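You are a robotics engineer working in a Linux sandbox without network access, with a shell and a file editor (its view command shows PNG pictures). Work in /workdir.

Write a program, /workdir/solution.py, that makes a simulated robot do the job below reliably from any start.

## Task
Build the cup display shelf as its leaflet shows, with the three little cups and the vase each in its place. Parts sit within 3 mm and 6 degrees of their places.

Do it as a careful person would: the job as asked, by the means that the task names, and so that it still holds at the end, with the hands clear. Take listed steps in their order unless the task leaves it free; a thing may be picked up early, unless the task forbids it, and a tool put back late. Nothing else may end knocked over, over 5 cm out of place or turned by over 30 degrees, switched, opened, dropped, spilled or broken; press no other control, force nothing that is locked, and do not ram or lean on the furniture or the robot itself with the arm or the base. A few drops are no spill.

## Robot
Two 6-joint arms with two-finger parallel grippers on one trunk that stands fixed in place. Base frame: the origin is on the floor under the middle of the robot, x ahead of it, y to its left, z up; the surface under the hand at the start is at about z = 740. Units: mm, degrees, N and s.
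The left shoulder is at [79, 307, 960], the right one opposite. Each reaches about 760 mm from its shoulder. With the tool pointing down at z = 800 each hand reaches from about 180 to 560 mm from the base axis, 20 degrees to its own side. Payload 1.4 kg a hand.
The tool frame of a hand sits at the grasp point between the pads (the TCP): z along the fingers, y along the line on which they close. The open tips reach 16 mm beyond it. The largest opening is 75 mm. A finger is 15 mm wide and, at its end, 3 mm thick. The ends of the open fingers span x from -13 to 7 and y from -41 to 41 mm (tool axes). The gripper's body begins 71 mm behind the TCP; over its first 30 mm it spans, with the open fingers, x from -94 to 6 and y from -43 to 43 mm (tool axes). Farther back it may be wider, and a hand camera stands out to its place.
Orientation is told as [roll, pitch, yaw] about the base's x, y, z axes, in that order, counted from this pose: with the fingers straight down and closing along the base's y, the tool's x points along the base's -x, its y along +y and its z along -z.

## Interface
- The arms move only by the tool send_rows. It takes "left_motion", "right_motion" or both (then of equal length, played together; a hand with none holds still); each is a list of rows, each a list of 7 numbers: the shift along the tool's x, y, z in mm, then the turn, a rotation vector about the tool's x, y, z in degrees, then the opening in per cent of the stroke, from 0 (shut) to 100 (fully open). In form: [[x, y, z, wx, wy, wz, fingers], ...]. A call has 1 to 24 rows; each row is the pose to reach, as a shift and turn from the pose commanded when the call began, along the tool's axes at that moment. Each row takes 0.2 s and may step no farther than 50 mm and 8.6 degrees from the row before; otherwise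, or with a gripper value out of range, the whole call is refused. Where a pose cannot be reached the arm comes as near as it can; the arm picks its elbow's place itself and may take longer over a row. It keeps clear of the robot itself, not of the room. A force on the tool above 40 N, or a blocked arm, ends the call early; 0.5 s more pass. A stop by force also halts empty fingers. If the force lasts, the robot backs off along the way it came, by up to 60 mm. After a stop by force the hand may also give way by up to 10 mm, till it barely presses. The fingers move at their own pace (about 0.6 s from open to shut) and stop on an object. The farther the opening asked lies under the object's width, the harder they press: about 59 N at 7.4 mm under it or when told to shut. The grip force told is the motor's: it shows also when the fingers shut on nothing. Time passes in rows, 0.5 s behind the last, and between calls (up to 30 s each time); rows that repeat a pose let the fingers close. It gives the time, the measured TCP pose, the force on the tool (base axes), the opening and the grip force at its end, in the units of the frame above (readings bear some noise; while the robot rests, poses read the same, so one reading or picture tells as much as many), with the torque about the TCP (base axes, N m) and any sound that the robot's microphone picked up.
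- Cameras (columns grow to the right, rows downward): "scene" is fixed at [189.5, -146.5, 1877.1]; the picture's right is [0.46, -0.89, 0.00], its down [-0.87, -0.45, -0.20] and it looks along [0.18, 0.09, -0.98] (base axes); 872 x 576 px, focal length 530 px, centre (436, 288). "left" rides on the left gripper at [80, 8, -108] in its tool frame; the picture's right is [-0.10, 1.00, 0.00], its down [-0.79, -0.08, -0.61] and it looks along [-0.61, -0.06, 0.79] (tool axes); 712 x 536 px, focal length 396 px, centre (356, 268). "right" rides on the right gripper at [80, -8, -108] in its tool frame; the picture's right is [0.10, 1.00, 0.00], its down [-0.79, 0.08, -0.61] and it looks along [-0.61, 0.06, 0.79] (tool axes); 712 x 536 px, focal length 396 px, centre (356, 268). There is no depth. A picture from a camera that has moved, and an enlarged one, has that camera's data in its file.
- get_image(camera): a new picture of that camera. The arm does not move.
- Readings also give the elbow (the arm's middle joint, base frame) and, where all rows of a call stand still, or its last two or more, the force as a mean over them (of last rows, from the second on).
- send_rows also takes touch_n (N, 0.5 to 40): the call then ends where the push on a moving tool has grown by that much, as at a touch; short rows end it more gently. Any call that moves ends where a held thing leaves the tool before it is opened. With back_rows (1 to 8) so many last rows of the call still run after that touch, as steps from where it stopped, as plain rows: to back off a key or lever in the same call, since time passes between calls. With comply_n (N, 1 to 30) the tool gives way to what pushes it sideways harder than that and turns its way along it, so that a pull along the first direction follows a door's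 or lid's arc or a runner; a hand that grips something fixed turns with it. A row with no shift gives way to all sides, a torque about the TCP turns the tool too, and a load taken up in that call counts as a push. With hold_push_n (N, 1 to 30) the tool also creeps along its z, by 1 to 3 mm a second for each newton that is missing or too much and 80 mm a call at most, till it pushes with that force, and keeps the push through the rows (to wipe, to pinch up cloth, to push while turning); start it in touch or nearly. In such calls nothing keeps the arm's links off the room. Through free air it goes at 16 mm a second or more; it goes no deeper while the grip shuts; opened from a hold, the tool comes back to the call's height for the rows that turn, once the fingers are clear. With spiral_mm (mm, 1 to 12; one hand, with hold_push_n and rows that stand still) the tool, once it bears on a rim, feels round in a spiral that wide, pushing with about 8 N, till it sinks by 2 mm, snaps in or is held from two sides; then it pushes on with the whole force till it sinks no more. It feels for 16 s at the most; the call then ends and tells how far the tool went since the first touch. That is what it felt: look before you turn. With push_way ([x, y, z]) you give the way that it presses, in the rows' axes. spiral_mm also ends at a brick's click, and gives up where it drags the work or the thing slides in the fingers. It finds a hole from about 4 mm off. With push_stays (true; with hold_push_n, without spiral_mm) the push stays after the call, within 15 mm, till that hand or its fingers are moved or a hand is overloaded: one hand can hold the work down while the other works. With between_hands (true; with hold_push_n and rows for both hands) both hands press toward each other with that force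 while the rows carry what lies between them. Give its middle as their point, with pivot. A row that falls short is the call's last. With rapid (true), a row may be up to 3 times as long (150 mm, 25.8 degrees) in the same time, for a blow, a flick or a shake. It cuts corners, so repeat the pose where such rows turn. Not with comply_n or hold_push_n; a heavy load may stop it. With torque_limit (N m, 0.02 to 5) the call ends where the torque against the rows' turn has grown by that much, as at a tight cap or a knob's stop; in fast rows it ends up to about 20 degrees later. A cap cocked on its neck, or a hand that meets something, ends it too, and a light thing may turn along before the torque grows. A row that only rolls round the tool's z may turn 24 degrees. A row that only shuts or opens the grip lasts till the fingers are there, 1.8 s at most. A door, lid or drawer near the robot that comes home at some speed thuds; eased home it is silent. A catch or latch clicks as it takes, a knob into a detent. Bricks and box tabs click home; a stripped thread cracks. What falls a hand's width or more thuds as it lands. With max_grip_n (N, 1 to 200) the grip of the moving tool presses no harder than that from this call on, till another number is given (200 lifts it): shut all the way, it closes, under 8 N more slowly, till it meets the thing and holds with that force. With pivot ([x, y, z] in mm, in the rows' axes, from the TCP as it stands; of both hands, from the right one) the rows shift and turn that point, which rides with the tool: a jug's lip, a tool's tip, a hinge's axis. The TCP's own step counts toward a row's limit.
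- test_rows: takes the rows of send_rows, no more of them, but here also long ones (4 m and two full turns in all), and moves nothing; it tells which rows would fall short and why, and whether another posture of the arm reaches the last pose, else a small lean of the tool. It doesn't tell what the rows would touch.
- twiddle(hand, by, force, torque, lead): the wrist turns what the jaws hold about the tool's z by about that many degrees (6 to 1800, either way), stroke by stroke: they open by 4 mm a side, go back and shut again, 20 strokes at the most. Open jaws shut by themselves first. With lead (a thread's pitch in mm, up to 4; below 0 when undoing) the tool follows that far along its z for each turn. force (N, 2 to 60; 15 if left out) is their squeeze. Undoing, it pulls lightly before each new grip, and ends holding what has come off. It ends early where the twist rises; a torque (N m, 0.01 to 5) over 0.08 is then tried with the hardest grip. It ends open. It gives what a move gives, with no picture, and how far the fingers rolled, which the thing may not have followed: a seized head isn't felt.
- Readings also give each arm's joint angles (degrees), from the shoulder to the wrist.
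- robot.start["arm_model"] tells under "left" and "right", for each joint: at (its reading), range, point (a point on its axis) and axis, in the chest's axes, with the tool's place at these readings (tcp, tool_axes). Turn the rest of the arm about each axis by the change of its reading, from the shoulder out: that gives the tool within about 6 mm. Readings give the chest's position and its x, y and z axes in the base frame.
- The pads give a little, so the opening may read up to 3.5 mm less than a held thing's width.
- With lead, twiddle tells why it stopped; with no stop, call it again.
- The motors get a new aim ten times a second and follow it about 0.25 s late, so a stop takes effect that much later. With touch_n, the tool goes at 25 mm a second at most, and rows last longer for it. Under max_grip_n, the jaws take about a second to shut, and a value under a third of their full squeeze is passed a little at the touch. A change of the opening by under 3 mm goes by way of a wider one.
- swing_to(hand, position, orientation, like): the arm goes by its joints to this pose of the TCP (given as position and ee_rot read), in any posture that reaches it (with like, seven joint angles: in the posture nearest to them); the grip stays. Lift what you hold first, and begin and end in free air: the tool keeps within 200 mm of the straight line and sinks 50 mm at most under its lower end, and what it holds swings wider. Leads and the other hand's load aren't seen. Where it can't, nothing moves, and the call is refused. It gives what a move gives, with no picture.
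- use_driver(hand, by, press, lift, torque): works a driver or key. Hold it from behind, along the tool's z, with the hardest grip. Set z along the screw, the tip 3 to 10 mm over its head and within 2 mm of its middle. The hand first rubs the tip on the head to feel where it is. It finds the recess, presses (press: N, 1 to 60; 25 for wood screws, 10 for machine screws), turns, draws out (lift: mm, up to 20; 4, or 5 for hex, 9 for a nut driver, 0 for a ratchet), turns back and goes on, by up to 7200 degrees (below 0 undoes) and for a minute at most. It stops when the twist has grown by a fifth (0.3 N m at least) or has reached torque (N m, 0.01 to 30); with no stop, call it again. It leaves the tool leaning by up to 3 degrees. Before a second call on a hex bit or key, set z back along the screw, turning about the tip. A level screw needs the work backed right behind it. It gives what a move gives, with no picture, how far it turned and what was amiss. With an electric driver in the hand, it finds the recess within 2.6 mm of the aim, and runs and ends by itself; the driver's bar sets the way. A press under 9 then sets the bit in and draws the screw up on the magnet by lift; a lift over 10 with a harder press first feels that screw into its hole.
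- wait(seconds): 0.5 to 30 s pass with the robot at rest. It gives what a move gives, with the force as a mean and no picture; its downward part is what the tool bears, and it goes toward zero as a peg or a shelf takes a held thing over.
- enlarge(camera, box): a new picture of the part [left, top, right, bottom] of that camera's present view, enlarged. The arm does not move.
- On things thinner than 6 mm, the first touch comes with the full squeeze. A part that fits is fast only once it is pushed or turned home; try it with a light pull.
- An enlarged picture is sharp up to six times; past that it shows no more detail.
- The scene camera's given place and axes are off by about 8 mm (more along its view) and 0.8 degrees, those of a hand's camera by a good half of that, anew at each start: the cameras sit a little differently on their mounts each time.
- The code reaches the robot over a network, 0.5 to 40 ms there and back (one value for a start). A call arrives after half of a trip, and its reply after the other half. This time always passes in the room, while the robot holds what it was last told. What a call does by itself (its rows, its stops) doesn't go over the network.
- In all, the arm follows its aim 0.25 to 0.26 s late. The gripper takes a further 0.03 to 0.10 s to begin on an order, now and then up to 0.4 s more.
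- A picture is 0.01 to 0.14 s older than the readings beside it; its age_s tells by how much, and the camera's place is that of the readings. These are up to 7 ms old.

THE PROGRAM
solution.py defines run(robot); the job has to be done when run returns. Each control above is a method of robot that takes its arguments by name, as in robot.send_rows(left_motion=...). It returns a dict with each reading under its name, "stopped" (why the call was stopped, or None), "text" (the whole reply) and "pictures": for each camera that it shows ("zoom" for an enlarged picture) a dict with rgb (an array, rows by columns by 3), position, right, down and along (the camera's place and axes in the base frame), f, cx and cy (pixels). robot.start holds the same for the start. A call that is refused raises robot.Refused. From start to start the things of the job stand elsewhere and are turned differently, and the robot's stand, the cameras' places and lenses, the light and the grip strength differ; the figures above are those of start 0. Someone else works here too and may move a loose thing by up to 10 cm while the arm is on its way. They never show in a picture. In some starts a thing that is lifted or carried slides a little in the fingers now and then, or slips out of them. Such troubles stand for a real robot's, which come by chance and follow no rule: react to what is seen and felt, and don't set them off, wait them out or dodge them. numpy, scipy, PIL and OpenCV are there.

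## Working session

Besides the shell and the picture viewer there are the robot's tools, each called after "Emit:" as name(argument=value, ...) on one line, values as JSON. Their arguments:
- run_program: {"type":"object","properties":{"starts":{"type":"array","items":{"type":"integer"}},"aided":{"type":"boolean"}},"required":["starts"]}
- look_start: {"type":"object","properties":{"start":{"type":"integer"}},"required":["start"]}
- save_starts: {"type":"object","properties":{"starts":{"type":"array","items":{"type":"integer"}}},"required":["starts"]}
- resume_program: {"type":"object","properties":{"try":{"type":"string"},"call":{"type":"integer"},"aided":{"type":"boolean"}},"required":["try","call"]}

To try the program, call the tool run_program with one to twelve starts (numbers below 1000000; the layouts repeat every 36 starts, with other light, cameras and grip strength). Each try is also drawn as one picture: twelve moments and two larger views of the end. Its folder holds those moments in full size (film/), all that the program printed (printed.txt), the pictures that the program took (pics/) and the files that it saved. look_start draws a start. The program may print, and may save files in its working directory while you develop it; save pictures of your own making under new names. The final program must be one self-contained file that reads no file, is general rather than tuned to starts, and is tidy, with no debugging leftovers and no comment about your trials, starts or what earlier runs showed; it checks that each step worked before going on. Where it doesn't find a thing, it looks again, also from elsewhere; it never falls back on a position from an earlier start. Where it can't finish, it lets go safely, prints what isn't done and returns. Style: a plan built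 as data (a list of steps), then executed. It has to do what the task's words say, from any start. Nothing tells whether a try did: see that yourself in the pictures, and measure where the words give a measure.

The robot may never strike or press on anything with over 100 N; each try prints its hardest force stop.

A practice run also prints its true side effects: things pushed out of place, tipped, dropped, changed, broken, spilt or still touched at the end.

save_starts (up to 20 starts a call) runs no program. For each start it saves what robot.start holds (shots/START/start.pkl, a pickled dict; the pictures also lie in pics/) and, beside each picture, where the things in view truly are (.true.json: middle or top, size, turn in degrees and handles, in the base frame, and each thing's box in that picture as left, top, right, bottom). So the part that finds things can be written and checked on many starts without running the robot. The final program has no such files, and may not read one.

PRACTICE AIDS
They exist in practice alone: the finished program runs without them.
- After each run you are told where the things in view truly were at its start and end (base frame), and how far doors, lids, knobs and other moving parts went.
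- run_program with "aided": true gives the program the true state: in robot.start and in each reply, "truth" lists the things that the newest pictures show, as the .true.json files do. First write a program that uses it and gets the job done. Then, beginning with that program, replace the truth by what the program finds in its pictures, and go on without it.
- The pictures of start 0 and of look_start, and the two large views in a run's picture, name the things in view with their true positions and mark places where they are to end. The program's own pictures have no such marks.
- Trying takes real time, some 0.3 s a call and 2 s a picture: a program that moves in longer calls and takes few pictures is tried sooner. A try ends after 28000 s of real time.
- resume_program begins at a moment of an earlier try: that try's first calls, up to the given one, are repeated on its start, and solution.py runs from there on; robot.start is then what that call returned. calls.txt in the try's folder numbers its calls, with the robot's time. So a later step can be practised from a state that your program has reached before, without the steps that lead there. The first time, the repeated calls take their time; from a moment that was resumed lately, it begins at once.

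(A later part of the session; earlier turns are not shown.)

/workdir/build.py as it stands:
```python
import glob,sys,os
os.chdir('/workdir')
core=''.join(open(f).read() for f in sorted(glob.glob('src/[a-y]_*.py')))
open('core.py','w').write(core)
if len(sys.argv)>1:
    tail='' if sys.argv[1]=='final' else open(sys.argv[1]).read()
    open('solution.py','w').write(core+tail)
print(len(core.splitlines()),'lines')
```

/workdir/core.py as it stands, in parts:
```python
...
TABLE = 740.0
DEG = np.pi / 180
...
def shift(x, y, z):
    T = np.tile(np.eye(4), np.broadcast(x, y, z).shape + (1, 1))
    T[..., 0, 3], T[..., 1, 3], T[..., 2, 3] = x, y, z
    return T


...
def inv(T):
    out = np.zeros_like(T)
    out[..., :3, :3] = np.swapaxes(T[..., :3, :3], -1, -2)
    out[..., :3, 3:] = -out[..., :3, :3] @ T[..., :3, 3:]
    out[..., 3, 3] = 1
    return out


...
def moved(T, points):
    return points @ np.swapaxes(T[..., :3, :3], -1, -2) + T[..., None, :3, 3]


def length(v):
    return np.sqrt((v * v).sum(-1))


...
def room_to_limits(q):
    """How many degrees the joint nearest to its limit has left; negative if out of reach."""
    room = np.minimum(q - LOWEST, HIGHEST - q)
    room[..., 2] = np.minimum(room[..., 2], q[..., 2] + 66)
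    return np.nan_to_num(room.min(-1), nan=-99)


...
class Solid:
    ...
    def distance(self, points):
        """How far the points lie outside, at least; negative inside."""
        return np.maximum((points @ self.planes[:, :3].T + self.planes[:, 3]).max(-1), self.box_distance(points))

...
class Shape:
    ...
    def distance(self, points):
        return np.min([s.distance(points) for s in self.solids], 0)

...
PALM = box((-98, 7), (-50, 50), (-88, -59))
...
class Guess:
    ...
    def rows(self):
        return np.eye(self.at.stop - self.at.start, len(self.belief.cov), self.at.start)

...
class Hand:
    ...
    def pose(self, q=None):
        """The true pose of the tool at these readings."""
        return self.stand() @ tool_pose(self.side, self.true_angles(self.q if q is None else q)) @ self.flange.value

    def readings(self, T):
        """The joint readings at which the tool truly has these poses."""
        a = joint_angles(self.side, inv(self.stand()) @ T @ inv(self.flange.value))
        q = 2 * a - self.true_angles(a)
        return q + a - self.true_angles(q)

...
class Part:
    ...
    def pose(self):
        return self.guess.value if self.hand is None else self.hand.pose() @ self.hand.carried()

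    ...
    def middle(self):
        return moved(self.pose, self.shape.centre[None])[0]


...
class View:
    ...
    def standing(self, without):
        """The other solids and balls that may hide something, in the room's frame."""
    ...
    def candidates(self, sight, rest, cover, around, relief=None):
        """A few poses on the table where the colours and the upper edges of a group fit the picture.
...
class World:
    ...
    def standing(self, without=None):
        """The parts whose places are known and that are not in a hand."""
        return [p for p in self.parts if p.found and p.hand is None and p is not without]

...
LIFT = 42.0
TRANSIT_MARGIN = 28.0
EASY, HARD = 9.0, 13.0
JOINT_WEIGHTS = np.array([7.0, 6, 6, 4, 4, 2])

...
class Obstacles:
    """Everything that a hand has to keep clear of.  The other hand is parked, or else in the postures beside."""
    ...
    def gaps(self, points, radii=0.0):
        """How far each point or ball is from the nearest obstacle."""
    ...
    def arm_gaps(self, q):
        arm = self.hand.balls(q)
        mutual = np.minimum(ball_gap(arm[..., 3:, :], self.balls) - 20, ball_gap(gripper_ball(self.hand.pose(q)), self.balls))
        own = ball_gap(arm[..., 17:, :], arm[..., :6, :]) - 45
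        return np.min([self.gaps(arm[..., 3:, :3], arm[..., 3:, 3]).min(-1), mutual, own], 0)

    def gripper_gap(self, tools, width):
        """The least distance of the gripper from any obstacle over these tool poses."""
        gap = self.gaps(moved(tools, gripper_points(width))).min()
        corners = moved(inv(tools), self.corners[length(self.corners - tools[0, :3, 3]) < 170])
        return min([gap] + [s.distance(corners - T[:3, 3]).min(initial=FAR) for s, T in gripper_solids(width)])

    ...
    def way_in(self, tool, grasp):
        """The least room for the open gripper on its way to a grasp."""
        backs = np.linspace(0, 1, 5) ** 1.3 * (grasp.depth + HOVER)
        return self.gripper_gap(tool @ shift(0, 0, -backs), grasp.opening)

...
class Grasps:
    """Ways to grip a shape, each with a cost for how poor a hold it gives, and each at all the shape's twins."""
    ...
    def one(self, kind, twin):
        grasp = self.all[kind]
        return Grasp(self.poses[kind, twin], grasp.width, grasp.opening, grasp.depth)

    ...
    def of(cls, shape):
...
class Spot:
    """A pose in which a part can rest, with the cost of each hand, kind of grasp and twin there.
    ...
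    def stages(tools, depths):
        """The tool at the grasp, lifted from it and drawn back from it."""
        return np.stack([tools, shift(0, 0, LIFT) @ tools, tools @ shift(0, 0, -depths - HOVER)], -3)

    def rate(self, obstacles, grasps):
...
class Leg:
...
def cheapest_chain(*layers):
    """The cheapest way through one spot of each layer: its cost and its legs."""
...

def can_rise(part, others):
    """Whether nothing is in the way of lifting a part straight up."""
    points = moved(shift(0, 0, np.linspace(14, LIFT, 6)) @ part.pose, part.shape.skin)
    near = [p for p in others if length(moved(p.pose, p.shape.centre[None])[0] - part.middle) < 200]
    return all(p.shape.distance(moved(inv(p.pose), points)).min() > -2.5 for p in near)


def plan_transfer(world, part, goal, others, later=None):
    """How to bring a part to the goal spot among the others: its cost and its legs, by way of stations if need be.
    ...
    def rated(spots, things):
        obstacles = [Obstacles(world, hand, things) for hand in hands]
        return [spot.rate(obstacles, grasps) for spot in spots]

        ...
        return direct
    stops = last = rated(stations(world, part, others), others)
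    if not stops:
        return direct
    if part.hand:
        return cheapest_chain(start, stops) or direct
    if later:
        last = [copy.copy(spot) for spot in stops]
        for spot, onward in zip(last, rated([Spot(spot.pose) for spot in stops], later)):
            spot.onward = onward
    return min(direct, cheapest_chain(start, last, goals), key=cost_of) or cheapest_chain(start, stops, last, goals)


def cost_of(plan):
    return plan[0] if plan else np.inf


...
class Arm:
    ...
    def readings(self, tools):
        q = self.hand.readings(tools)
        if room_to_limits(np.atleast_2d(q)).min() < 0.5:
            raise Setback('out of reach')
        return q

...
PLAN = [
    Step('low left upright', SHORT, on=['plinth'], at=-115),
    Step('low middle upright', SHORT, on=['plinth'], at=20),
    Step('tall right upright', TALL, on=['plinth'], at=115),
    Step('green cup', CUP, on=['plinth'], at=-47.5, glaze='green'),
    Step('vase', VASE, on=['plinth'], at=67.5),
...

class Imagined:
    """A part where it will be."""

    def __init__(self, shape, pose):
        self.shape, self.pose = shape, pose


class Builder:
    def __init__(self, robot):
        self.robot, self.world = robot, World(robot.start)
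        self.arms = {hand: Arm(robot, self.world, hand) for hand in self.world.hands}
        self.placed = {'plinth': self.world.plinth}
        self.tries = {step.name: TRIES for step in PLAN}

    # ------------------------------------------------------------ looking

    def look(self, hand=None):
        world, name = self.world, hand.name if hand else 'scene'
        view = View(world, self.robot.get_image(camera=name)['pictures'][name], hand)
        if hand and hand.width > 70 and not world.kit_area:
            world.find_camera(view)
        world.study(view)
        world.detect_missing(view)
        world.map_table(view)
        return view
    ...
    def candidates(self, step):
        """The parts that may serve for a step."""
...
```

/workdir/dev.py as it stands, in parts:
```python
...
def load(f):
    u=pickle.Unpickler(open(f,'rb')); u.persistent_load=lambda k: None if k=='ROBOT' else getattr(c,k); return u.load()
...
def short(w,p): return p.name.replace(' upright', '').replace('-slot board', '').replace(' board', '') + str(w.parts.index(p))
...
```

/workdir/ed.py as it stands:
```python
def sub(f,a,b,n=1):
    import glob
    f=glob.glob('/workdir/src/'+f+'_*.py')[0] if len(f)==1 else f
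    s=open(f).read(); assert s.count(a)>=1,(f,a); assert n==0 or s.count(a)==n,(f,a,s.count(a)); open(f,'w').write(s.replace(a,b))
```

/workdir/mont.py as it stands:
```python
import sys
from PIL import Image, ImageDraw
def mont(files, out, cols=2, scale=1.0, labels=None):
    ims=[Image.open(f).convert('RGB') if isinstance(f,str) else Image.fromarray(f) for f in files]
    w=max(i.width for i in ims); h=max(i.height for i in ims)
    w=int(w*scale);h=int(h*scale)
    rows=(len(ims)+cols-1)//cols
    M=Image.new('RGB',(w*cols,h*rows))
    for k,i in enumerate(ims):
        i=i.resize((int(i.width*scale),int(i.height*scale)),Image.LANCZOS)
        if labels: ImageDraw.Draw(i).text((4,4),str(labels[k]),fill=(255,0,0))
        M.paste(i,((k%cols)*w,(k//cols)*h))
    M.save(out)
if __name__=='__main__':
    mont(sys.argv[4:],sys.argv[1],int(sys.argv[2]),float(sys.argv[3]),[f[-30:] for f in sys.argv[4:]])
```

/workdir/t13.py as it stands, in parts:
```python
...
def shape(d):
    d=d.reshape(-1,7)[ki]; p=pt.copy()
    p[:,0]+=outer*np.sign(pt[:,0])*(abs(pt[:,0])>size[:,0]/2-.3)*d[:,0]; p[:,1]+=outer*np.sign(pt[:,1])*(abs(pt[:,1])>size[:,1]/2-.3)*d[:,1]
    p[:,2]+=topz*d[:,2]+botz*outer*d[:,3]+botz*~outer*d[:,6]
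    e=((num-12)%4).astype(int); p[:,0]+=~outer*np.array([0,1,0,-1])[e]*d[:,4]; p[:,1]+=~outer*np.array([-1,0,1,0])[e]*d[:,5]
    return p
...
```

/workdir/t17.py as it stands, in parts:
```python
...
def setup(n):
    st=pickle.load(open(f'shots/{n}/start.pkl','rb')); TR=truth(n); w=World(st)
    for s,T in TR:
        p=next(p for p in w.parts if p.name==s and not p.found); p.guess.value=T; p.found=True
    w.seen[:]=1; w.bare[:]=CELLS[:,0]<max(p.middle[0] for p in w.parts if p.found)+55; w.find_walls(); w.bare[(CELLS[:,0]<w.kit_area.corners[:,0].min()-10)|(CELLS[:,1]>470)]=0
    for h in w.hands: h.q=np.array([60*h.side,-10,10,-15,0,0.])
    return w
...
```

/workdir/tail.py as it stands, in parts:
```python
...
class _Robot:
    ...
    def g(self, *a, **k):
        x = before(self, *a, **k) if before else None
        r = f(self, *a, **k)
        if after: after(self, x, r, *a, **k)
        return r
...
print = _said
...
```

Emit:
run_program(starts=[2,3,6,9,10,12,13,14])

```text
start 2: the program ran to its end; ended at 1478 s after 676 calls; force stops 0; side effects: none; picture: runs/018_start2/film.png
truly, at the start (base frame, mm): shelf plinth middle [486.0, -129.0, 751.0], turned -103.0 degrees; short upright middle [465.0, 247.0, 783.0], turned -95.0 degrees; short upright middle [461.0, 198.0, 783.0], turned -95.0 degrees; tall upright middle [545.0, 240.0, 817.0], turned -95.0 degrees; short upright middle [536.0, 141.0, 783.0], turned -95.0 degrees; tall upright middle [540.0, 191.0, 817.0], turned -95.0 degrees; short upright middle [532.0, 91.0, 783.0], turned -95.0 degrees; four-slot board middle [636.0, 2.0, 746.0], turned -97.0 degrees; three-slot board middle [640.0, -205.0, 746.0], turned -102.0 degrees; long top board middle [400.0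, -543.0, 746.0], turned 101.0 degrees; end crest middle [368.0, 150.0, 760.0], turned -160.0 degrees; end crest middle [531.0, 284.0, 762.0], turned 46.0 degrees; thimble cup middle [358.0, -253.0, 756.0], turned 144.0 degrees; little vase middle [502.0, -415.0, 781.0], turned 34.0 degrees; thimble cup middle [540.0, -495.0, 756.0], turned -105.0 degrees; thimble cup middle [591.0, -347.0, 756.0], turned 37.0 degrees
truly, at the end (base frame, mm): shelf plinth middle [486.0, -129.0, 751.0], turned -103.0 degrees; short upright middle [481.0, -149.0, 789.0], turned -103.0 degrees; tall upright middle [460.0, -241.0, 823.0], turned -103.0 degrees; short upright middle [472.0, -182.0, 923.0], turned -103.0 degrees; tall upright middle [505.0, -42.0, 890.0], turned -103.0 degrees; three-slot board middle [473.0, -183.0, 890.0], turned 77.0 degrees; long top board middle [489.0, -112.0, 957.0], turned -103.0 degrees; end crest middle [368.0, 150.0, 760.0], turned -160.0 degrees; end crest middle [534.0, 290.0, 746.0], turned -145.0 degrees; little vase middle [470.0, -194.0, 803.0], turned 61.0 degrees; thimble cup middle [488.0, -112.0, 979.0], turned 54.0 degrees
left crest: there is no way to grip it
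left crest: there is no way to grip it
left crest: there is no way to grip it
Not done: left crest, right crest

start 3: the program ran to its end; ended at 1480 s after 733 calls; force stops 0; side effects: none; picture: runs/018_start3/film.png
truly, at the start (base frame, mm): shelf plinth middle [381.0, 5.0, 751.0], turned -86.0 degrees; short upright middle [374.0, 362.0, 783.0], turned -87.0 degrees; short upright middle [377.0, 312.0, 783.0], turned -87.0 degrees; tall upright middle [454.0, 367.0, 817.0], turned -87.0 degrees; short upright middle [459.0, 267.0, 783.0], turned -87.0 degrees; tall upright middle [457.0, 317.0, 817.0], turned -87.0 degrees; short upright middle [462.0, 217.0, 783.0], turned -87.0 degrees; four-slot board middle [567.0, 155.0, 746.0], turned -84.0 degrees; three-slot board middle [530.0, -53.0, 746.0], turned -71.0 degrees; long top board middle [327.0, -277.0, 746.0], turned 113.0 degrees; end crest middle [507.0, 431.0, 760.0], turned 78.0 degrees; end crest middle [282.0, 316.0, 760.0], turned 179.0 degrees; thimble cup middle [543.0, -373.0, 756.0], turned 46.0 degrees; little vase middle [448.0, -403.0, 781.0], turned -37.0 degrees; thimble cup middle [271.0, -109.0, 756.0], turned 163.0 degrees; thimble cup middle [434.0, -226.0, 756.0], turned 91.0 degrees
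truly, at the end (base frame, mm): shelf plinth middle [381.0, 5.0, 751.0], turned -86.0 degrees; short upright middle [382.0, -15.0, 789.0], turned -86.0 degrees; short upright middle [384.0, -50.0, 923.0], turned -86.0 degrees; tall upright middle [374.0, 94.0, 890.0], turned -86.0 degrees; short upright middle [380.0, 10.0, 856.0], turned -86.0 degrees; tall upright middle [389.0, -109.0, 823.0], turned 94.0 degrees; short upright middle [373.0, 120.0, 789.0], turned -86.0 degrees; four-slot board middle [377.0, 52.0, 823.0], turned -86.0 degrees; three-slot board middle [385.0, -50.0, 890.0], turned -86.0 degrees; long top board middle [379.0, 22.0, 957.0], turned -86.0 degrees; end crest middle [386.0, -73.0, 972.0], turned 95.0 degrees; end crest middle [372.0, 117.0, 972.0], turned 94.0 degrees; thimble cup middle [377.0, 53.0, 778.0], turned 59.0 degrees; little vase middle [385.0, -63.0, 803.0], turned -173.0 degrees; thimble cup middle [377.0, 52.0, 845.0], turned 167.0 degrees; thimble cup middle [380.0, 22.0, 979.0], turned 100.0 degrees
top board: it does not lie as it did
The shelf is built.

start 6: the program ran to its end; ended at 1361 s after 673 calls; force stops 0; side effects: none; picture: runs/018_start6/film.png
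truly, at the start (base frame, mm): shelf plinth middle [410.0, 0.0, 751.0], turned -90.0 degrees; short upright middle [304.0, 343.0, 783.0], turned -79.0 degrees; short upright middle [314.0, 294.0, 783.0], turned -79.0 degrees; tall upright middle [383.0, 358.0, 817.0], turned -79.0 degrees; short upright middle [402.0, 260.0, 783.0], turned -79.0 degrees; tall upright middle [392.0, 309.0, 817.0], turned -79.0 degrees; short upright middle [411.0, 211.0, 783.0], turned -79.0 degrees; four-slot board middle [532.0, 145.0, 746.0], turned -99.0 degrees; three-slot board middle [532.0, -266.0, 746.0], turned -106.0 degrees; long top board middle [266.0, -238.0, 746.0], turned -93.0 degrees; end crest middle [404.0, 464.0, 760.0], turned 62.0 degrees; end crest middle [515.0, 322.0, 760.0], turned -93.0 degrees; thimble cup middle [515.0, -109.0, 756.0], turned -155.0 degrees; little vase middle [385.0, -258.0, 781.0], turned 129.0 degrees; thimble cup middle [316.0, -426.0, 756.0], turned -40.0 degrees; thimble cup middle [299.0, -15.0, 756.0], turned 136.0 degrees
truly, at the end (base frame, mm): shelf plinth middle [410.0, 0.0, 751.0], turned -90.0 degrees; short upright middle [409.0, -55.0, 923.0], turned -90.0 degrees; short upright middle [409.0, 5.0, 856.0], turned -90.0 degrees; tall upright middle [410.0, -115.0, 823.0], turned -90.0 degrees; short upright middle [410.0, -20.0, 789.0], turned -90.0 degrees; tall upright middle [409.0, 90.0, 890.0], turned -90.0 degrees; short upright middle [410.0, 115.0, 789.0], turned -90.0 degrees; four-slot board middle [409.0, 48.0, 823.0], turned -90.0 degrees; three-slot board middle [409.0, -55.0, 890.0], turned -90.0 degrees; long top board middle [410.0, 18.0, 957.0], turned -90.0 degrees; end crest middle [410.0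, 113.0, 972.0], turned 91.0 degrees; end crest middle [410.0, -78.0, 972.0], turned -89.0 degrees; thimble cup middle [409.0, 47.0, 778.0], turned 140.0 degrees; little vase middle [409.0, -67.0, 803.0], turned -117.0 degrees; thimble cup middle [408.0, 47.0, 845.0], turned -36.0 degrees; thimble cup middle [411.0, 17.0, 979.0], turned 108.0 degrees
vase: it does not lie as it did
The shelf is built.

start 9: the program ran to its end; ended at 1419 s after 706 calls; force stops 0; side effects: none; picture: runs/018_start9/film.png
truly, at the start (base frame, mm): shelf plinth middle [397.0, -32.0, 751.0], turned -78.0 degrees; short upright middle [415.0, 374.0, 783.0], turned -95.0 degrees; short upright middle [411.0, 324.0, 783.0], turned -95.0 degrees; tall upright middle [495.0, 368.0, 817.0], turned -95.0 degrees; short upright middle [487.0, 268.0, 783.0], turned -95.0 degrees; tall upright middle [491.0, 318.0, 817.0], turned -95.0 degrees; short upright middle [483.0, 218.0, 783.0], turned -95.0 degrees; four-slot board middle [527.0, 18.0, 746.0], turned -89.0 degrees; three-slot board middle [533.0, -164.0, 746.0], turned -82.0 degrees; long top board middle [356.0, -378.0, 746.0], turned -86.0 degrees; end crest middle [274.0, 229.0, 760.0], turned 156.0 degrees; end crest middle [576.0, 181.0, 760.0], turned -55.0 degrees; thimble cup middle [267.0, -218.0, 756.0], turned -81.0 degrees; little vase middle [479.0, -502.0, 781.0], turned -145.0 degrees; thimble cup middle [442.0, -224.0, 756.0], turned 76.0 degrees; thimble cup middle [444.0, -305.0, 756.0], turned -89.0 degrees
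truly, at the end (base frame, mm): shelf plinth middle [397.0, -32.0, 751.0], turned -78.0 degrees; short upright middle [402.0, -51.0, 789.0], turned -78.0 degrees; short upright middle [408.0, -85.0, 923.0], turned 101.0 degrees; tall upright middle [380.0, 56.0, 890.0], turned -78.0 degrees; short upright middle [397.0, -27.0, 856.0], turned -79.0 degrees; tall upright middle [421.0, -144.0, 823.0], turned 102.0 degrees; short upright middle [375.0, 81.0, 789.0], turned -78.0 degrees; four-slot board middle [388.0, 15.0, 823.0], turned -78.0 degrees; three-slot board middle [409.0, -85.0, 890.0], turned -79.0 degrees; long top board middle [394.0, -14.0, 957.0], turned -79.0 degrees; end crest middle [375.0, 79.0, 972.0], turned 103.0 degrees; end crest middle [413.0, -107.0, 972.0], turned 101.0 degrees; thimble cup middle [388.0, 15.0, 778.0], turned -167.0 degrees; little vase middle [410.0, -97.0, 803.0], turned 111.0 degrees; thimble cup middle [387.0, 14.0, 845.0], turned 139.0 degrees; thimble cup middle [394.0, -13.0, 979.0], turned 169.0 degrees
The shelf is built.

start 10: the program ran to its end; ended at 1487 s after 761 calls; force stops 0; side effects: none; picture: runs/018_start10/film.png
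truly, at the start (base frame, mm): shelf plinth middle [415.0, -19.0, 751.0], turned -91.0 degrees; short upright middle [360.0, 379.0, 783.0], turned -80.0 degrees; short upright middle [369.0, 329.0, 783.0], turned -80.0 degrees; tall upright middle [439.0, 392.0, 817.0], turned -80.0 degrees; short upright middle [457.0, 294.0, 783.0], turned -80.0 degrees; tall upright middle [448.0, 343.0, 817.0], turned -80.0 degrees; short upright middle [465.0, 245.0, 783.0], turned -80.0 degrees; four-slot board middle [550.0, 91.0, 746.0], turned -91.0 degrees; three-slot board middle [532.0, -93.0, 746.0], turned -96.0 degrees; long top board middle [284.0, -336.0, 746.0], turned -103.0 degrees; end crest middle [257.0, 264.0, 760.0], turned 157.0 degrees; end crest middle [602.0, 345.0, 760.0], turned -136.0 degrees; thimble cup middle [487.0, -426.0, 756.0], turned 14.0 degrees; little vase middle [445.0, -313.0, 781.0], turned -74.0 degrees; thimble cup middle [288.0, -158.0, 756.0], turned -160.0 degrees; thimble cup middle [528.0, -331.0, 756.0], turned 103.0 degrees
truly, at the end (base frame, mm): shelf plinth middle [415.0, -19.0, 751.0], turned -91.0 degrees; short upright middle [414.0, -39.0, 789.0], turned -91.0 degrees; short upright middle [413.0, -74.0, 923.0], turned -91.0 degrees; tall upright middle [413.0, -133.0, 823.0], turned -91.0 degrees; short upright middle [415.0, -13.0, 856.0], turned -91.0 degrees; tall upright middle [416.0, 72.0, 890.0], turned -91.0 degrees; short upright middle [417.0, 96.0, 789.0], turned -91.0 degrees; four-slot board middle [416.0, 29.0, 823.0], turned -91.0 degrees; three-slot board middle [413.0, -74.0, 890.0], turned -91.0 degrees; long top board middle [414.0, -1.0, 957.0], turned -91.0 degrees; end crest middle [416.0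, 95.0, 972.0], turned 89.0 degrees; end crest middle [412.0, -96.0, 972.0], turned -91.0 degrees; thimble cup middle [416.0, 30.0, 778.0], turned 31.0 degrees; little vase middle [412.0, -85.0, 803.0], turned 29.0 degrees; thimble cup middle [414.0, 29.0, 845.0], turned 36.0 degrees; thimble cup middle [414.0, 0.0, 979.0], turned 171.0 degrees
vase: there is no way to grip it
right crest: it is hard to get at from this side
The shelf is built.

start 12: the program ran to its end; ended at 1498 s after 776 calls; force stops 0; side effects: none; picture: runs/018_start12/film.png
truly, at the start (base frame, mm): shelf plinth middle [449.0, -84.0, 751.0], turned 40.0 degrees; short upright middle [443.0, 309.0, 783.0], turned -94.0 degrees; short upright middle [439.0, 260.0, 783.0], turned -94.0 degrees; tall upright middle [522.0, 303.0, 817.0], turned -94.0 degrees; short upright middle [515.0, 204.0, 783.0], turned -94.0 degrees; tall upright middle [519.0, 253.0, 817.0], turned -94.0 degrees; short upright middle [511.0, 154.0, 783.0], turned -94.0 degrees; four-slot board middle [635.0, 30.0, 746.0], turned -90.0 degrees; three-slot board middle [640.0, -146.0, 746.0], turned -89.0 degrees; long top board middle [359.0, -357.0, 746.0], turned 94.0 degrees; end crest middle [362.0, 405.0, 760.0], turned -86.0 degrees; end crest middle [651.0, 198.0, 760.0], turned -143.0 degrees; thimble cup middle [509.0, -375.0, 756.0], turned 83.0 degrees; little vase middle [518.0, -451.0, 781.0], turned -144.0 degrees; thimble cup middle [600.0, -431.0, 756.0], turned 122.0 degrees; thimble cup middle [493.0, -263.0, 756.0], turned 1.0 degrees
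truly, at the end (base frame, mm): shelf plinth middle [449.0, -84.0, 751.0], turned 40.0 degrees; short upright middle [492.0, -50.0, 923.0], turned -140.0 degrees; short upright middle [464.0, -71.0, 789.0], turned -140.0 degrees; tall upright middle [380.0, -143.0, 890.0], turned -140.0 degrees; short upright middle [446.0, -87.0, 856.0], turned -140.0 degrees; tall upright middle [537.0, -10.0, 823.0], turned -140.0 degrees; short upright middle [361.0, -159.0, 789.0], turned -140.0 degrees; four-slot board middle [413.0, -115.0, 823.0], turned -140.0 degrees; three-slot board middle [492.0, -49.0, 890.0], turned 40.0 degrees; long top board middle [436.0, -96.0, 957.0], turned -140.0 degrees; end crest middle [362.0, -157.0, 972.0], turned -141.0 degrees; end crest middle [509.0, -36.0, 972.0], turned -140.0 degrees; thimble cup middle [413.0, -115.0, 778.0], turned 68.0 degrees; little vase middle [499.0, -39.0, 803.0], turned -91.0 degrees; thimble cup middle [413.0, -115.0, 845.0], turned 173.0 degrees; thimble cup middle [436.0, -97.0, 979.0], turned -24.0 degrees
left crest: it is hard to get at from this side
The shelf is built.

start 13: the program ran to its end; ended at 899 s after 413 calls; force stops 0; side effects: none; picture: runs/018_start13/film.png
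truly, at the start (base frame, mm): shelf plinth middle [458.0, -40.0, 751.0], turned -87.0 degrees; short upright middle [352.0, 356.0, 783.0], turned -56.0 degrees; short upright middle [380.0, 315.0, 783.0], turned -56.0 degrees; tall upright middle [418.0, 401.0, 817.0], turned -56.0 degrees; short upright middle [475.0, 318.0, 783.0], turned -56.0 degrees; tall upright middle [447.0, 360.0, 817.0], turned -56.0 degrees; short upright middle [503.0, 277.0, 783.0], turned -56.0 degrees; four-slot board middle [602.0, 91.0, 746.0], turned -93.0 degrees; three-slot board middle [568.0, -106.0, 746.0], turned -98.0 degrees; long top board middle [444.0, -501.0, 746.0], turned -52.0 degrees; end crest middle [334.0, 59.0, 760.0], turned 121.0 degrees; end crest middle [622.0, 240.0, 760.0], turned -177.0 degrees; thimble cup middle [353.0, -261.0, 756.0], turned 173.0 degrees; little vase middle [441.0, -255.0, 781.0], turned -145.0 degrees; thimble cup middle [577.0, -269.0, 756.0], turned 113.0 degrees; thimble cup middle [361.0, -30.0, 756.0], turned -14.0 degrees
truly, at the end (base frame, mm): shelf plinth middle [458.0, -40.0, 751.0], turned -87.0 degrees; short upright middle [352.0, 356.0, 783.0], turned -56.0 degrees; short upright middle [459.0, -60.0, 789.0], turned -87.0 degrees; tall upright middle [464.0, -154.0, 823.0], turned -87.0 degrees; short upright middle [457.0, -35.0, 856.0], turned -87.0 degrees; tall upright middle [453.0, 50.0, 890.0], turned -88.0 degrees; short upright middle [452.0, 75.0, 789.0], turned -88.0 degrees; four-slot board middle [455.0, 8.0, 823.0], turned -87.0 degrees; three-slot board middle [596.0, -37.0, 746.0], turned -97.0 degrees; long top board middle [444.0, -501.0, 746.0], turned -52.0 degrees; end crest middle [334.0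, 59.0, 760.0], turned 121.0 degrees; end crest middle [622.0, 240.0, 760.0], turned -177.0 degrees; thimble cup middle [456.0, 7.0, 778.0], turned 103.0 degrees; little vase middle [461.0, -107.0, 803.0], turned 21.0 degrees; thimble cup middle [456.0, 8.0, 845.0], turned 146.0 degrees; thimble cup middle [361.0, -30.0, 756.0], turned -14.0 degrees
three-slot board: it does not lie as it did
three-slot board: there is no way to grip it
three-slot board: there is no way to grip it
three-slot board: there is no way to grip it
Not done: three-slot board, top upright, top board, white cup, left crest, right crest

start 14: the program ran to its end; ended at 1638 s after 730 calls; force stops 0; side effects: none; picture: runs/018_start14/film.png
truly, at the start (base frame, mm): shelf plinth middle [408.0, -89.0, 751.0], turned -85.0 degrees; short upright middle [323.0, 304.0, 783.0], turned -96.0 degrees; short upright middle [318.0, 254.0, 783.0], turned -96.0 degrees; tall upright middle [402.0, 296.0, 817.0], turned -96.0 degrees; short upright middle [393.0, 196.0, 783.0], turned -96.0 degrees; tall upright middle [398.0, 246.0, 817.0], turned -96.0 degrees; short upright middle [388.0, 146.0, 783.0], turned -96.0 degrees; four-slot board middle [565.0, 105.0, 746.0], turned -112.0 degrees; three-slot board middle [556.0, -175.0, 746.0], turned -88.0 degrees; long top board middle [270.0, -315.0, 746.0], turned 90.0 degrees; end crest middle [271.0, -25.0, 760.0], turned -179.0 degrees; end crest middle [469.0, 194.0, 760.0], turned 11.0 degrees; thimble cup middle [442.0, -281.0, 756.0], turned -53.0 degrees; little vase middle [541.0, -464.0, 781.0], turned 35.0 degrees; thimble cup middle [353.0, -464.0, 756.0], turned 156.0 degrees; thimble cup middle [437.0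, -413.0, 756.0], turned -34.0 degrees
truly, at the end (base frame, mm): shelf plinth middle [408.0, -89.0, 751.0], turned -85.0 degrees; short upright middle [413.0, -144.0, 923.0], turned -85.0 degrees; short upright middle [408.0, -84.0, 856.0], turned -85.0 degrees; tall upright middle [418.0, -204.0, 823.0], turned 95.0 degrees; short upright middle [410.0, -109.0, 789.0], turned -85.0 degrees; tall upright middle [400.0, 1.0, 890.0], turned -85.0 degrees; short upright middle [397.0, 26.0, 789.0], turned -85.0 degrees; four-slot board middle [404.0, -42.0, 823.0], turned -85.0 degrees; three-slot board middle [413.0, -144.0, 890.0], turned 95.0 degrees; long top board middle [406.0, -71.0, 957.0], turned 96.0 degrees; end crest middle [416.0, -166.0, 972.0], turned 96.0 degrees; end crest middle [397.0, 23.0, 972.0], turned 96.0 degrees; little vase middle [413.0, -156.0, 803.0], turned -62.0 degrees; thimble cup middle [403.0, -42.0, 845.0], turned -129.0 degrees; thimble cup middle [406.0, -72.0, 979.0], turned -18.0 degrees; slotted parts holder middle [355.0, 225.0, 748.0], turned -96.0 degrees
The shelf is built.
```

```bash
cd /workdir; ls runs/018_start2 | grep -v snap_; sort -k3 -n tmp/mem.txt | tail -1; grep -n "SAID\|+crest\|LOST\|TRANSFER crest\|=====.*crest" runs/018_start2/log.txt | cut -c1-170; echo; grep -n "SAID\|LOST\|TRANSFER three\|=====.*three\|=====.*think" runs/018_start13/log.txt | cut -c1-170
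```

```text
calls.txt
film
film.png
log.txt
looks
moves.txt
pics
printed.txt
solution.py
Mem:            3984        1337        2017          13         884        2647
5:[  27 c8 t24] look 2 left 6 good +holder1[504 169 740] +tall6[551 240 756] +tall7[546 190 756] +short8[471 247 756] +short9[467 196 756] +short10[542 140 756] +short11[
9:[  44 c12 t35] look 4 left 9 good holder1(0.95 n268 d3.5) +four2[638   5 740] three3(0.98 n191 d13.0) tall7(0.94 n49 d4.1) short8(0.87 n95 d4.0) short9(0.88 n90 d3.7) s
420:[1431 c426 t924] look 129 left 9 good short8(0.96 n183 d0.4) LOST:crest12[532 285 753]
637:[1944 c623 t1328] ===== left crest snapshot at call 623
668:[2049 c667 t1450] look 205 left 2 good +crest12[531 285 746]
673:[2061 c671 t1461] SAID left crest: there is no way to grip it
674:[2061 c671 t1461] ===== left crest snapshot at call 671
677:[2068 c673 t1467] SAID left crest: there is no way to grip it
678:[2068 c673 t1467] ===== left crest snapshot at call 673
681:[2076 c675 t1472] SAID left crest: there is no way to grip it
683:[2079 c676 t1478] SAID Not done: left crest, right crest

21:[  89 c27 t76] ===== think snapshot at call 27
394:[1344 c396 t837] ===== three-slot board snapshot at call 396
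395:[1344 c396 t837] TRANSFER three3 right w56 depth 20 tilt 20>20 [574. -92. 740.] -> [467. -81. 884.] GOAL q [   9.   66.  -30.  -41.   19. -104.] [ 12.  35.  -8. -30. 
398:[1362 c402 t860] look 126 right 3 good LOST:three3[574 -92 740] !short9(0.14 n21 d0.0)
399:[1362 c402 t860] SAID three-slot board: it does not lie as it did
402:[1372 c405 t870] ===== three-slot board snapshot at call 405
405:[1382 c407 t877] SAID three-slot board: there is no way to grip it
406:[1382 c407 t877] ===== three-slot board snapshot at call 407
409:[1391 c409 t883] SAID three-slot board: there is no way to grip it
410:[1391 c409 t883] ===== three-slot board snapshot at call 409
413:[1399 c411 t889] SAID three-slot board: there is no way to grip it
415:[1406 c413 t899] SAID Not done: three-slot board, top upright, top board, white cup, left crest, right crest
```

```bash
cd /workdir && cat > u6.py <<'E'
from dev import *
from core import *
import sys,time
b,tag,st=load(sys.argv[1]); w=b.world
step=next(s for s in PLAN if s.name==tag); part=b.candidates(step)[0]
print(short(w,part),part.pose.round(2)[:3].tolist(),'rise',can_rise(part,w.standing(part)))
print('walls',[(int(s.corners[:,0].min()),int(s.corners[:,1].min())) for s in w.walls])
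G=Grasps.of(part.shape); others=w.standing(part)
for hand in w.hands:
    ob=Obstacles(w,hand,others); tools=part.pose@G.poses; rows=[]
    for k in range(len(tools)):
        for t in range(tools.shape[1]):
            T=tools[k,t]; g=G.one(k,t)
            if T[2,2]>0.1 or moved(T,PALM.corners)[:,2].min()<TABLE+6: continue
            q=hand.readings(Spot.stages(T,g.depth)); r=room_to_limits(q).min()
            if not r>0: continue
            rows.append((round(r),round(ob.way_in(T,g),1),round(ob.gripper_gap(shift(0,0,np.linspace(0,LIFT,5))@T,g.width),1),round(ob.arm_gaps(q).min()),round(g.width),round(np.arccos(-T[2,2])/DEG),int(q[0,2])))
    rows.sort(key=lambda r:-min(r[1]-2,r[2]-2,(r[3]-7)/3,r[0]-3))
    print(hand.name,len(rows),'room,way_in,shut,arm,width,tilt,q3'); [print('  ',*r) for r in rows[:6]]
E
OMP_NUM_THREADS=1 python u6.py runs/018_start13/snap_405.pkl; OMP_NUM_THREADS=1 python u6.py runs/018_start2/snap_671.pkl; python mont.py m.png 2 0.8 runs/018_start13/looks/{127,128}.jpg runs/018_start2/looks/{129,205}.jpg
```

```text
three3 [[0.12, -0.99, 0.0, 601.85], [0.99, 0.12, -0.0, -22.51], [0.0, 0.0, 1.0, 740.0]] rise True
walls [(790, -660), (790, -570), (790, -480), (660, -390), (660, -300), (660, -210), (660, -120), (660, -30), (670, 60), (680, 150), (690, 240), (690, 330), (700, 420), (790, 510)]
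left 12 room,way_in,shut,arm,width,tilt,q3
   31 2.7 2.7 -27 69 40 -33
   12 -5.1 2.8 -27 69 45 -51
   28 2.7 2.7 -27 47 40 -36
   18 -4.7 2.8 -27 47 45 -46
   38 2.7 2.7 -28 9 40 -26
   26 2.6 2.6 -28 9 35 -37
right 74 room,way_in,shut,arm,width,tilt,q3
   28 3.0 3.0 -1 56 50 -36
   26 3.0 3.0 -2 56 50 -38
   22 3.0 3.0 -3 56 50 -42
   16 2.7 2.7 -3 56 40 -46
   16 3.0 3.0 -4 56 50 -47
   13 2.6 2.6 -4 56 30 -39
crest12 [[0.0, -0.79, 0.61, 530.35], [0.02, 0.61, 0.79, 285.07], [-1.0, 0.01, 0.01, 746.11]] rise True
walls [(790, -660), (710, -570), (700, -480), (668, -390), (668, -300), (668, -210), (668, -120), (668, -30), (670, 60), (730, 150), (720, 240), (790, 330), (668, 420), (668, 510)]
left 35 room,way_in,shut,arm,width,tilt,q3
   29 -5.5 -1.7 60 56 11 -25
   52 -5.5 -2.3 35 56 31 -4
   13 -5.9 -1.1 55 56 1 -42
   41 -5.9 -1.8 59 56 21 -13
   13 -5.9 -1.1 55 56 1 -42
   54 -6.3 -2.6 10 56 41 3
right 5 room,way_in,shut,arm,width,tilt,q3
   11 -7.9 -6.5 -54 56 71 -55
   10 -8.0 -7.6 -60 56 71 -56
   8 -8.3 -8.2 -66 56 71 -57
   20 -7.9 -7.9 -79 56 81 -45
   19 -8.0 -7.9 -85 56 81 -47
```

View /workdir/m.png

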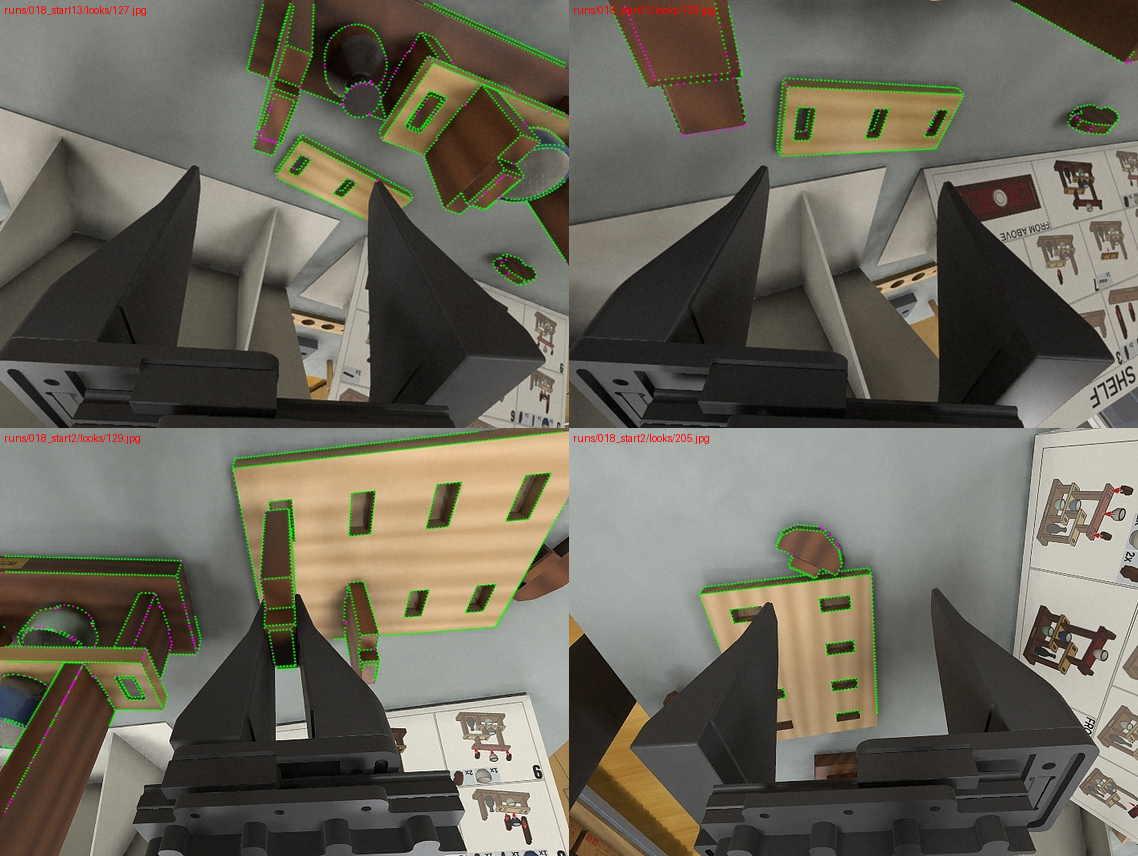

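```bash
cd /workdir && cat t17.py; grep -n "PLATE_GRIPS =\|^TENON\|^SLOT" src/*.py; grep -n "crest12" runs/018_start2/log.txt | cut -c1-220 | sed -E 's/^[0-9]+:\[ *[0-9]+ (c[0-9]+) t[0-9]+\]/\1/' | grep -o "^c[0-9]* look [0-9]*\|[+!A-Z:]*crest12[^a-z]*[nd0-9. ]*[a-z0-9. ]*)\?" | paste - - | head -20
```

```text
from dev import *
from core import *
import time,sys,os
def setup(n):
    st=pickle.load(open(f'shots/{n}/start.pkl','rb')); TR=truth(n); w=World(st)
    for s,T in TR:
        p=next(p for p in w.parts if p.name==s and not p.found); p.guess.value=T; p.found=True
    w.seen[:]=1; w.bare[:]=CELLS[:,0]<max(p.middle[0] for p in w.parts if p.found)+55; w.find_walls(); w.bare[(CELLS[:,0]<w.kit_area.corners[:,0].min()-10)|(CELLS[:,1]>470)]=0
    for h in w.hands: h.q=np.array([60*h.side,-10,10,-15,0,0.])
    return w
class Ghost:
    def __init__(s,a,b): s.shape,s.pose=a,b
tl=lambda T:np.degrees(np.arccos(-T[2,2]))
def show(plan): return '%.0f'%plan[0]+''.join('[%s w%.0f t%.0f q%.0f]'%(l.hand.name[0],l.grasp.width,tl(T),l.hand.readings(T)[2]) for l in plan[1] for T in [l.spot.pose@l.twin@l.grasp.pose])
if __name__=='__main__':
  for n in map(int,sys.argv[1:]):
    w=setup(n); placed={'plinth':w.plinth}; out=[]; t0=time.time(); later=w.standing()
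    for st in PLAN:
        goal=st.goal(placed); c=[p for p in later if p.shape is st.shape and isinstance(p,Part)]
        if st.glaze: c=c[:1]
        if not c: out.append(st.name+':missing'); continue
        t=time.time(); plan,p=min([(plan_transfer(w,p,goal,[x for x in later if x is not p]),p) for p in c],key=lambda x:cost_of(x[0]))
        later.remove(p); txt=st.name.replace('upright','').replace(' ','')[:7]+' '+(show(plan) if plan else 'none')
        if cost_of(plan)>HARD:
            e=plan_transfer(w,p,goal,w.standing(p),later)
            if cost_of(e)<cost_of(plan)-1:
                txt+=' EARLY '+show(e)+str(e[1][-2].spot.pose[:2,3].round()); p.guess.value=e[1][-2].spot.pose
            elif not plan: txt+=' FAIL!!!'
        t=time.time()-t
        if cost_of(plan)>float(os.environ.get('C',10)) or t>8: out.append(txt+('(%.0fs)'%t if t>5 else ''))
        placed[st.name]=Ghost(p.shape,goal.pose); later.append(placed[st.name])
    print(n,'%.0fs'%(time.time()-t0),' | '.join(out),flush=True)
src/b_shapes.py:54:SLOT = (6.4, 13.4)
src/b_shapes.py:55:TENON = 11.0
src/b_shapes.py:56:PLATE_GRIPS = [(0, X, 12), (0, Y, 56), (6, Y, 56), (-6, Y, 56)]
c8 look 2	+crest12[537 282 752]
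c326 look 98	!crest12(0.05 n39 d0.0)
c332 look 100	!crest12(0.03 n39 d0.0)
c339 look 103	!crest12(0.05 n38 d0.0)
c381 look 116	!crest12(0.00 n20 d0.0)
c383 look 117	!crest12(0.00 n30 d0.0)
c399 look 120	!crest12(0.12 n26 d0.0)
c404 look 122	!crest12(0.12 n26 d0.0)
c411 look 125	!crest12(0.12 n26 d0.0)
c415 look 126	!crest12(0.24 n76 d0.0)
c417 look 127	!crest12(0.21 n76 d0.0)
c424 look 128	!crest12(0.20 n110 d0.0)
c426 look 129	LOST:crest12[532 285 753]
c667 look 205	+crest12[531 285 746]
crest12 True 	
```

```bash
cd /workdir && cat > p6.py <<'E'
from ed import sub
sub('f','''def can_rise(part, others):
    """Whether nothing is in the way of lifting a part straight up."""
    points = moved(shift(0, 0, np.linspace(14, LIFT, 6)) @ part.pose, part.shape.skin)
    near = [p for p in others if length(moved(p.pose, p.shape.centre[None])[0] - part.middle) < 200]
    return all(p.shape.distance(moved(inv(p.pose), points)).min() > -2.5 for p in near)
''','''class Imagined:
    """A part where it will be, or might be."""

    def __init__(self, shape, pose):
        self.shape, self.pose, self.middle = shape, pose, moved(pose, shape.centre[None])[0]


def with_berth(things):
    """These things, with room to spare above the ones that are yet to come."""
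    return things + [Imagined(t.shape, shift(0, 0, BERTH) @ t.pose) for t in things if isinstance(t, Imagined)]


def can_rise(part, others):
    """Whether nothing is in the way of lifting a part straight up."""
    points = moved(shift(0, 0, np.linspace(14, LIFT, 6)) @ part.pose, part.shape.skin)
    near = [p for p in others if length(p.middle - part.middle) < 200]
    return all(p.shape.distance(moved(inv(p.pose), points)).min() > -2.5 for p in near)


def can_lift(world, part, others):
    """Whether a hand could take a part out from among the others."""
    spots = [Spot(part.pose).rate([Obstacles(world, hand, others) for hand in world.hands], Grasps.of(part.shape))]
    return can_rise(part, others) and bool(cheapest_chain(spots, spots))
''')
sub('f',"rated([Spot(spot.pose) for spot in stops], later)):","rated([Spot(spot.pose) for spot in stops], with_berth(later))):")
sub('f',"TRANSIT_MARGIN = 28.0\n","TRANSIT_MARGIN = 28.0\nBERTH = 45.0\n")
sub('h','''class Imagined:
    """A part where it will be."""

    def __init__(self, shape, pose):
        self.shape, self.pose = shape, pose


''','')
E
python p6.py && python build.py && cat > u7.py <<'E'
from t17 import *
import core
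R=np.random.default_rng(0)
for n in map(int,sys.argv[2:]):
    core.BERTH=float(sys.argv[1])
    w=setup(n); placed={'plinth':w.plinth}; out=[]; t0=time.time(); later=w.standing(); bad=tot=0
    for st in PLAN:
        goal=st.goal(placed); c=[p for p in later if p.shape is st.shape and isinstance(p,Part)]
        if st.glaze: c=c[:1]
        if not c: continue
        plan,p=min([(plan_transfer(w,p,goal,[x for x in later if x is not p]),p) for p in c],key=lambda x:cost_of(x[0]))
        later.remove(p); txt=''
        cost=cost_of(plan)+(0 if core.BERTH==0 or can_lift(w,p,with_berth(later)) else 20)
        if cost>HARD:
            e=plan_transfer(w,p,goal,w.standing(p),later)
            if cost_of(e)<cost-1:
                txt+='E%.0f>%.0f'%(cost,e[0])+str(e[1][-2].spot.pose[:2,3].round().astype(int)); p.guess.value=e[1][-2].spot.pose
            elif cost>20: txt+='stuck%.0f'%cost
        if not isinstance(p.shape,Upright):
            k=m=0
            while k<8:
                a,r=R.uniform(0,6.3),R.uniform(40,100); im=Imagined(p.shape,shift(r*np.cos(a),r*np.sin(a),0)@p.pose)
                ob=Obstacles(w,w.hands[0],later); ob.floor=0
                if ob.gaps(moved(im.pose,p.shape.skin)).min()<8 or im.middle[0]<210: continue
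                k+=1; m+=not can_lift(w,im,later)
            bad+=m; tot+=k
            if m: txt+=' %d/8'%m
        if txt: out.append(st.name.replace('upright','').replace(' ','')[:7]+' '+txt)
        placed[st.name]=Imagined(p.shape,goal.pose); later.append(placed[st.name])
    print(n,'%.0fs %d/%d'%(time.time()-t0,bad,tot),' | '.join(out),flush=True)
E
export OMP_NUM_THREADS=1; (timeout 560 python u7.py 0 $(seq 0 17) > tmp/mc0.txt 2>&1 &); timeout 560 python u7.py 45 $(seq 0 17) > tmp/mc45.txt 2>&1; sleep 5; cat tmp/mc0.txt; echo; cat tmp/mc45.txt
```

```text
2263 lines
0 116s 0/72 four-sl Einf>24[ 518 -400]
1 74s 2/64 greencu  2/8 | bluecup Einf>10[266 440]
2 106s 1/72 four-sl  1/8 | three-s Einf>22[ 386 -355]
3 31s 4/72 rightcr E14>12[266   5] 4/8
4 75s 1/72 four-sl  1/8
5 83s 5/72 four-sl  4/8 | rightcr  1/8
6 73s 3/72 topboar  2/8 | whitecu  1/8

0 117s 0/72 four-sl Einf>24[ 518 -400]
1 86s 4/64 greencu E25>10[266 440] | bluecup Einf>10[ 266 -370] | leftcre  4/8
2 104s 1/72 four-sl  1/8 | three-s Einf>22[ 386 -355]
3 33s 6/72 rightcr E14>12[266   5] 6/8
4 77s 1/72 four-sl  1/8
5 82s 3/72 four-sl  3/8
```

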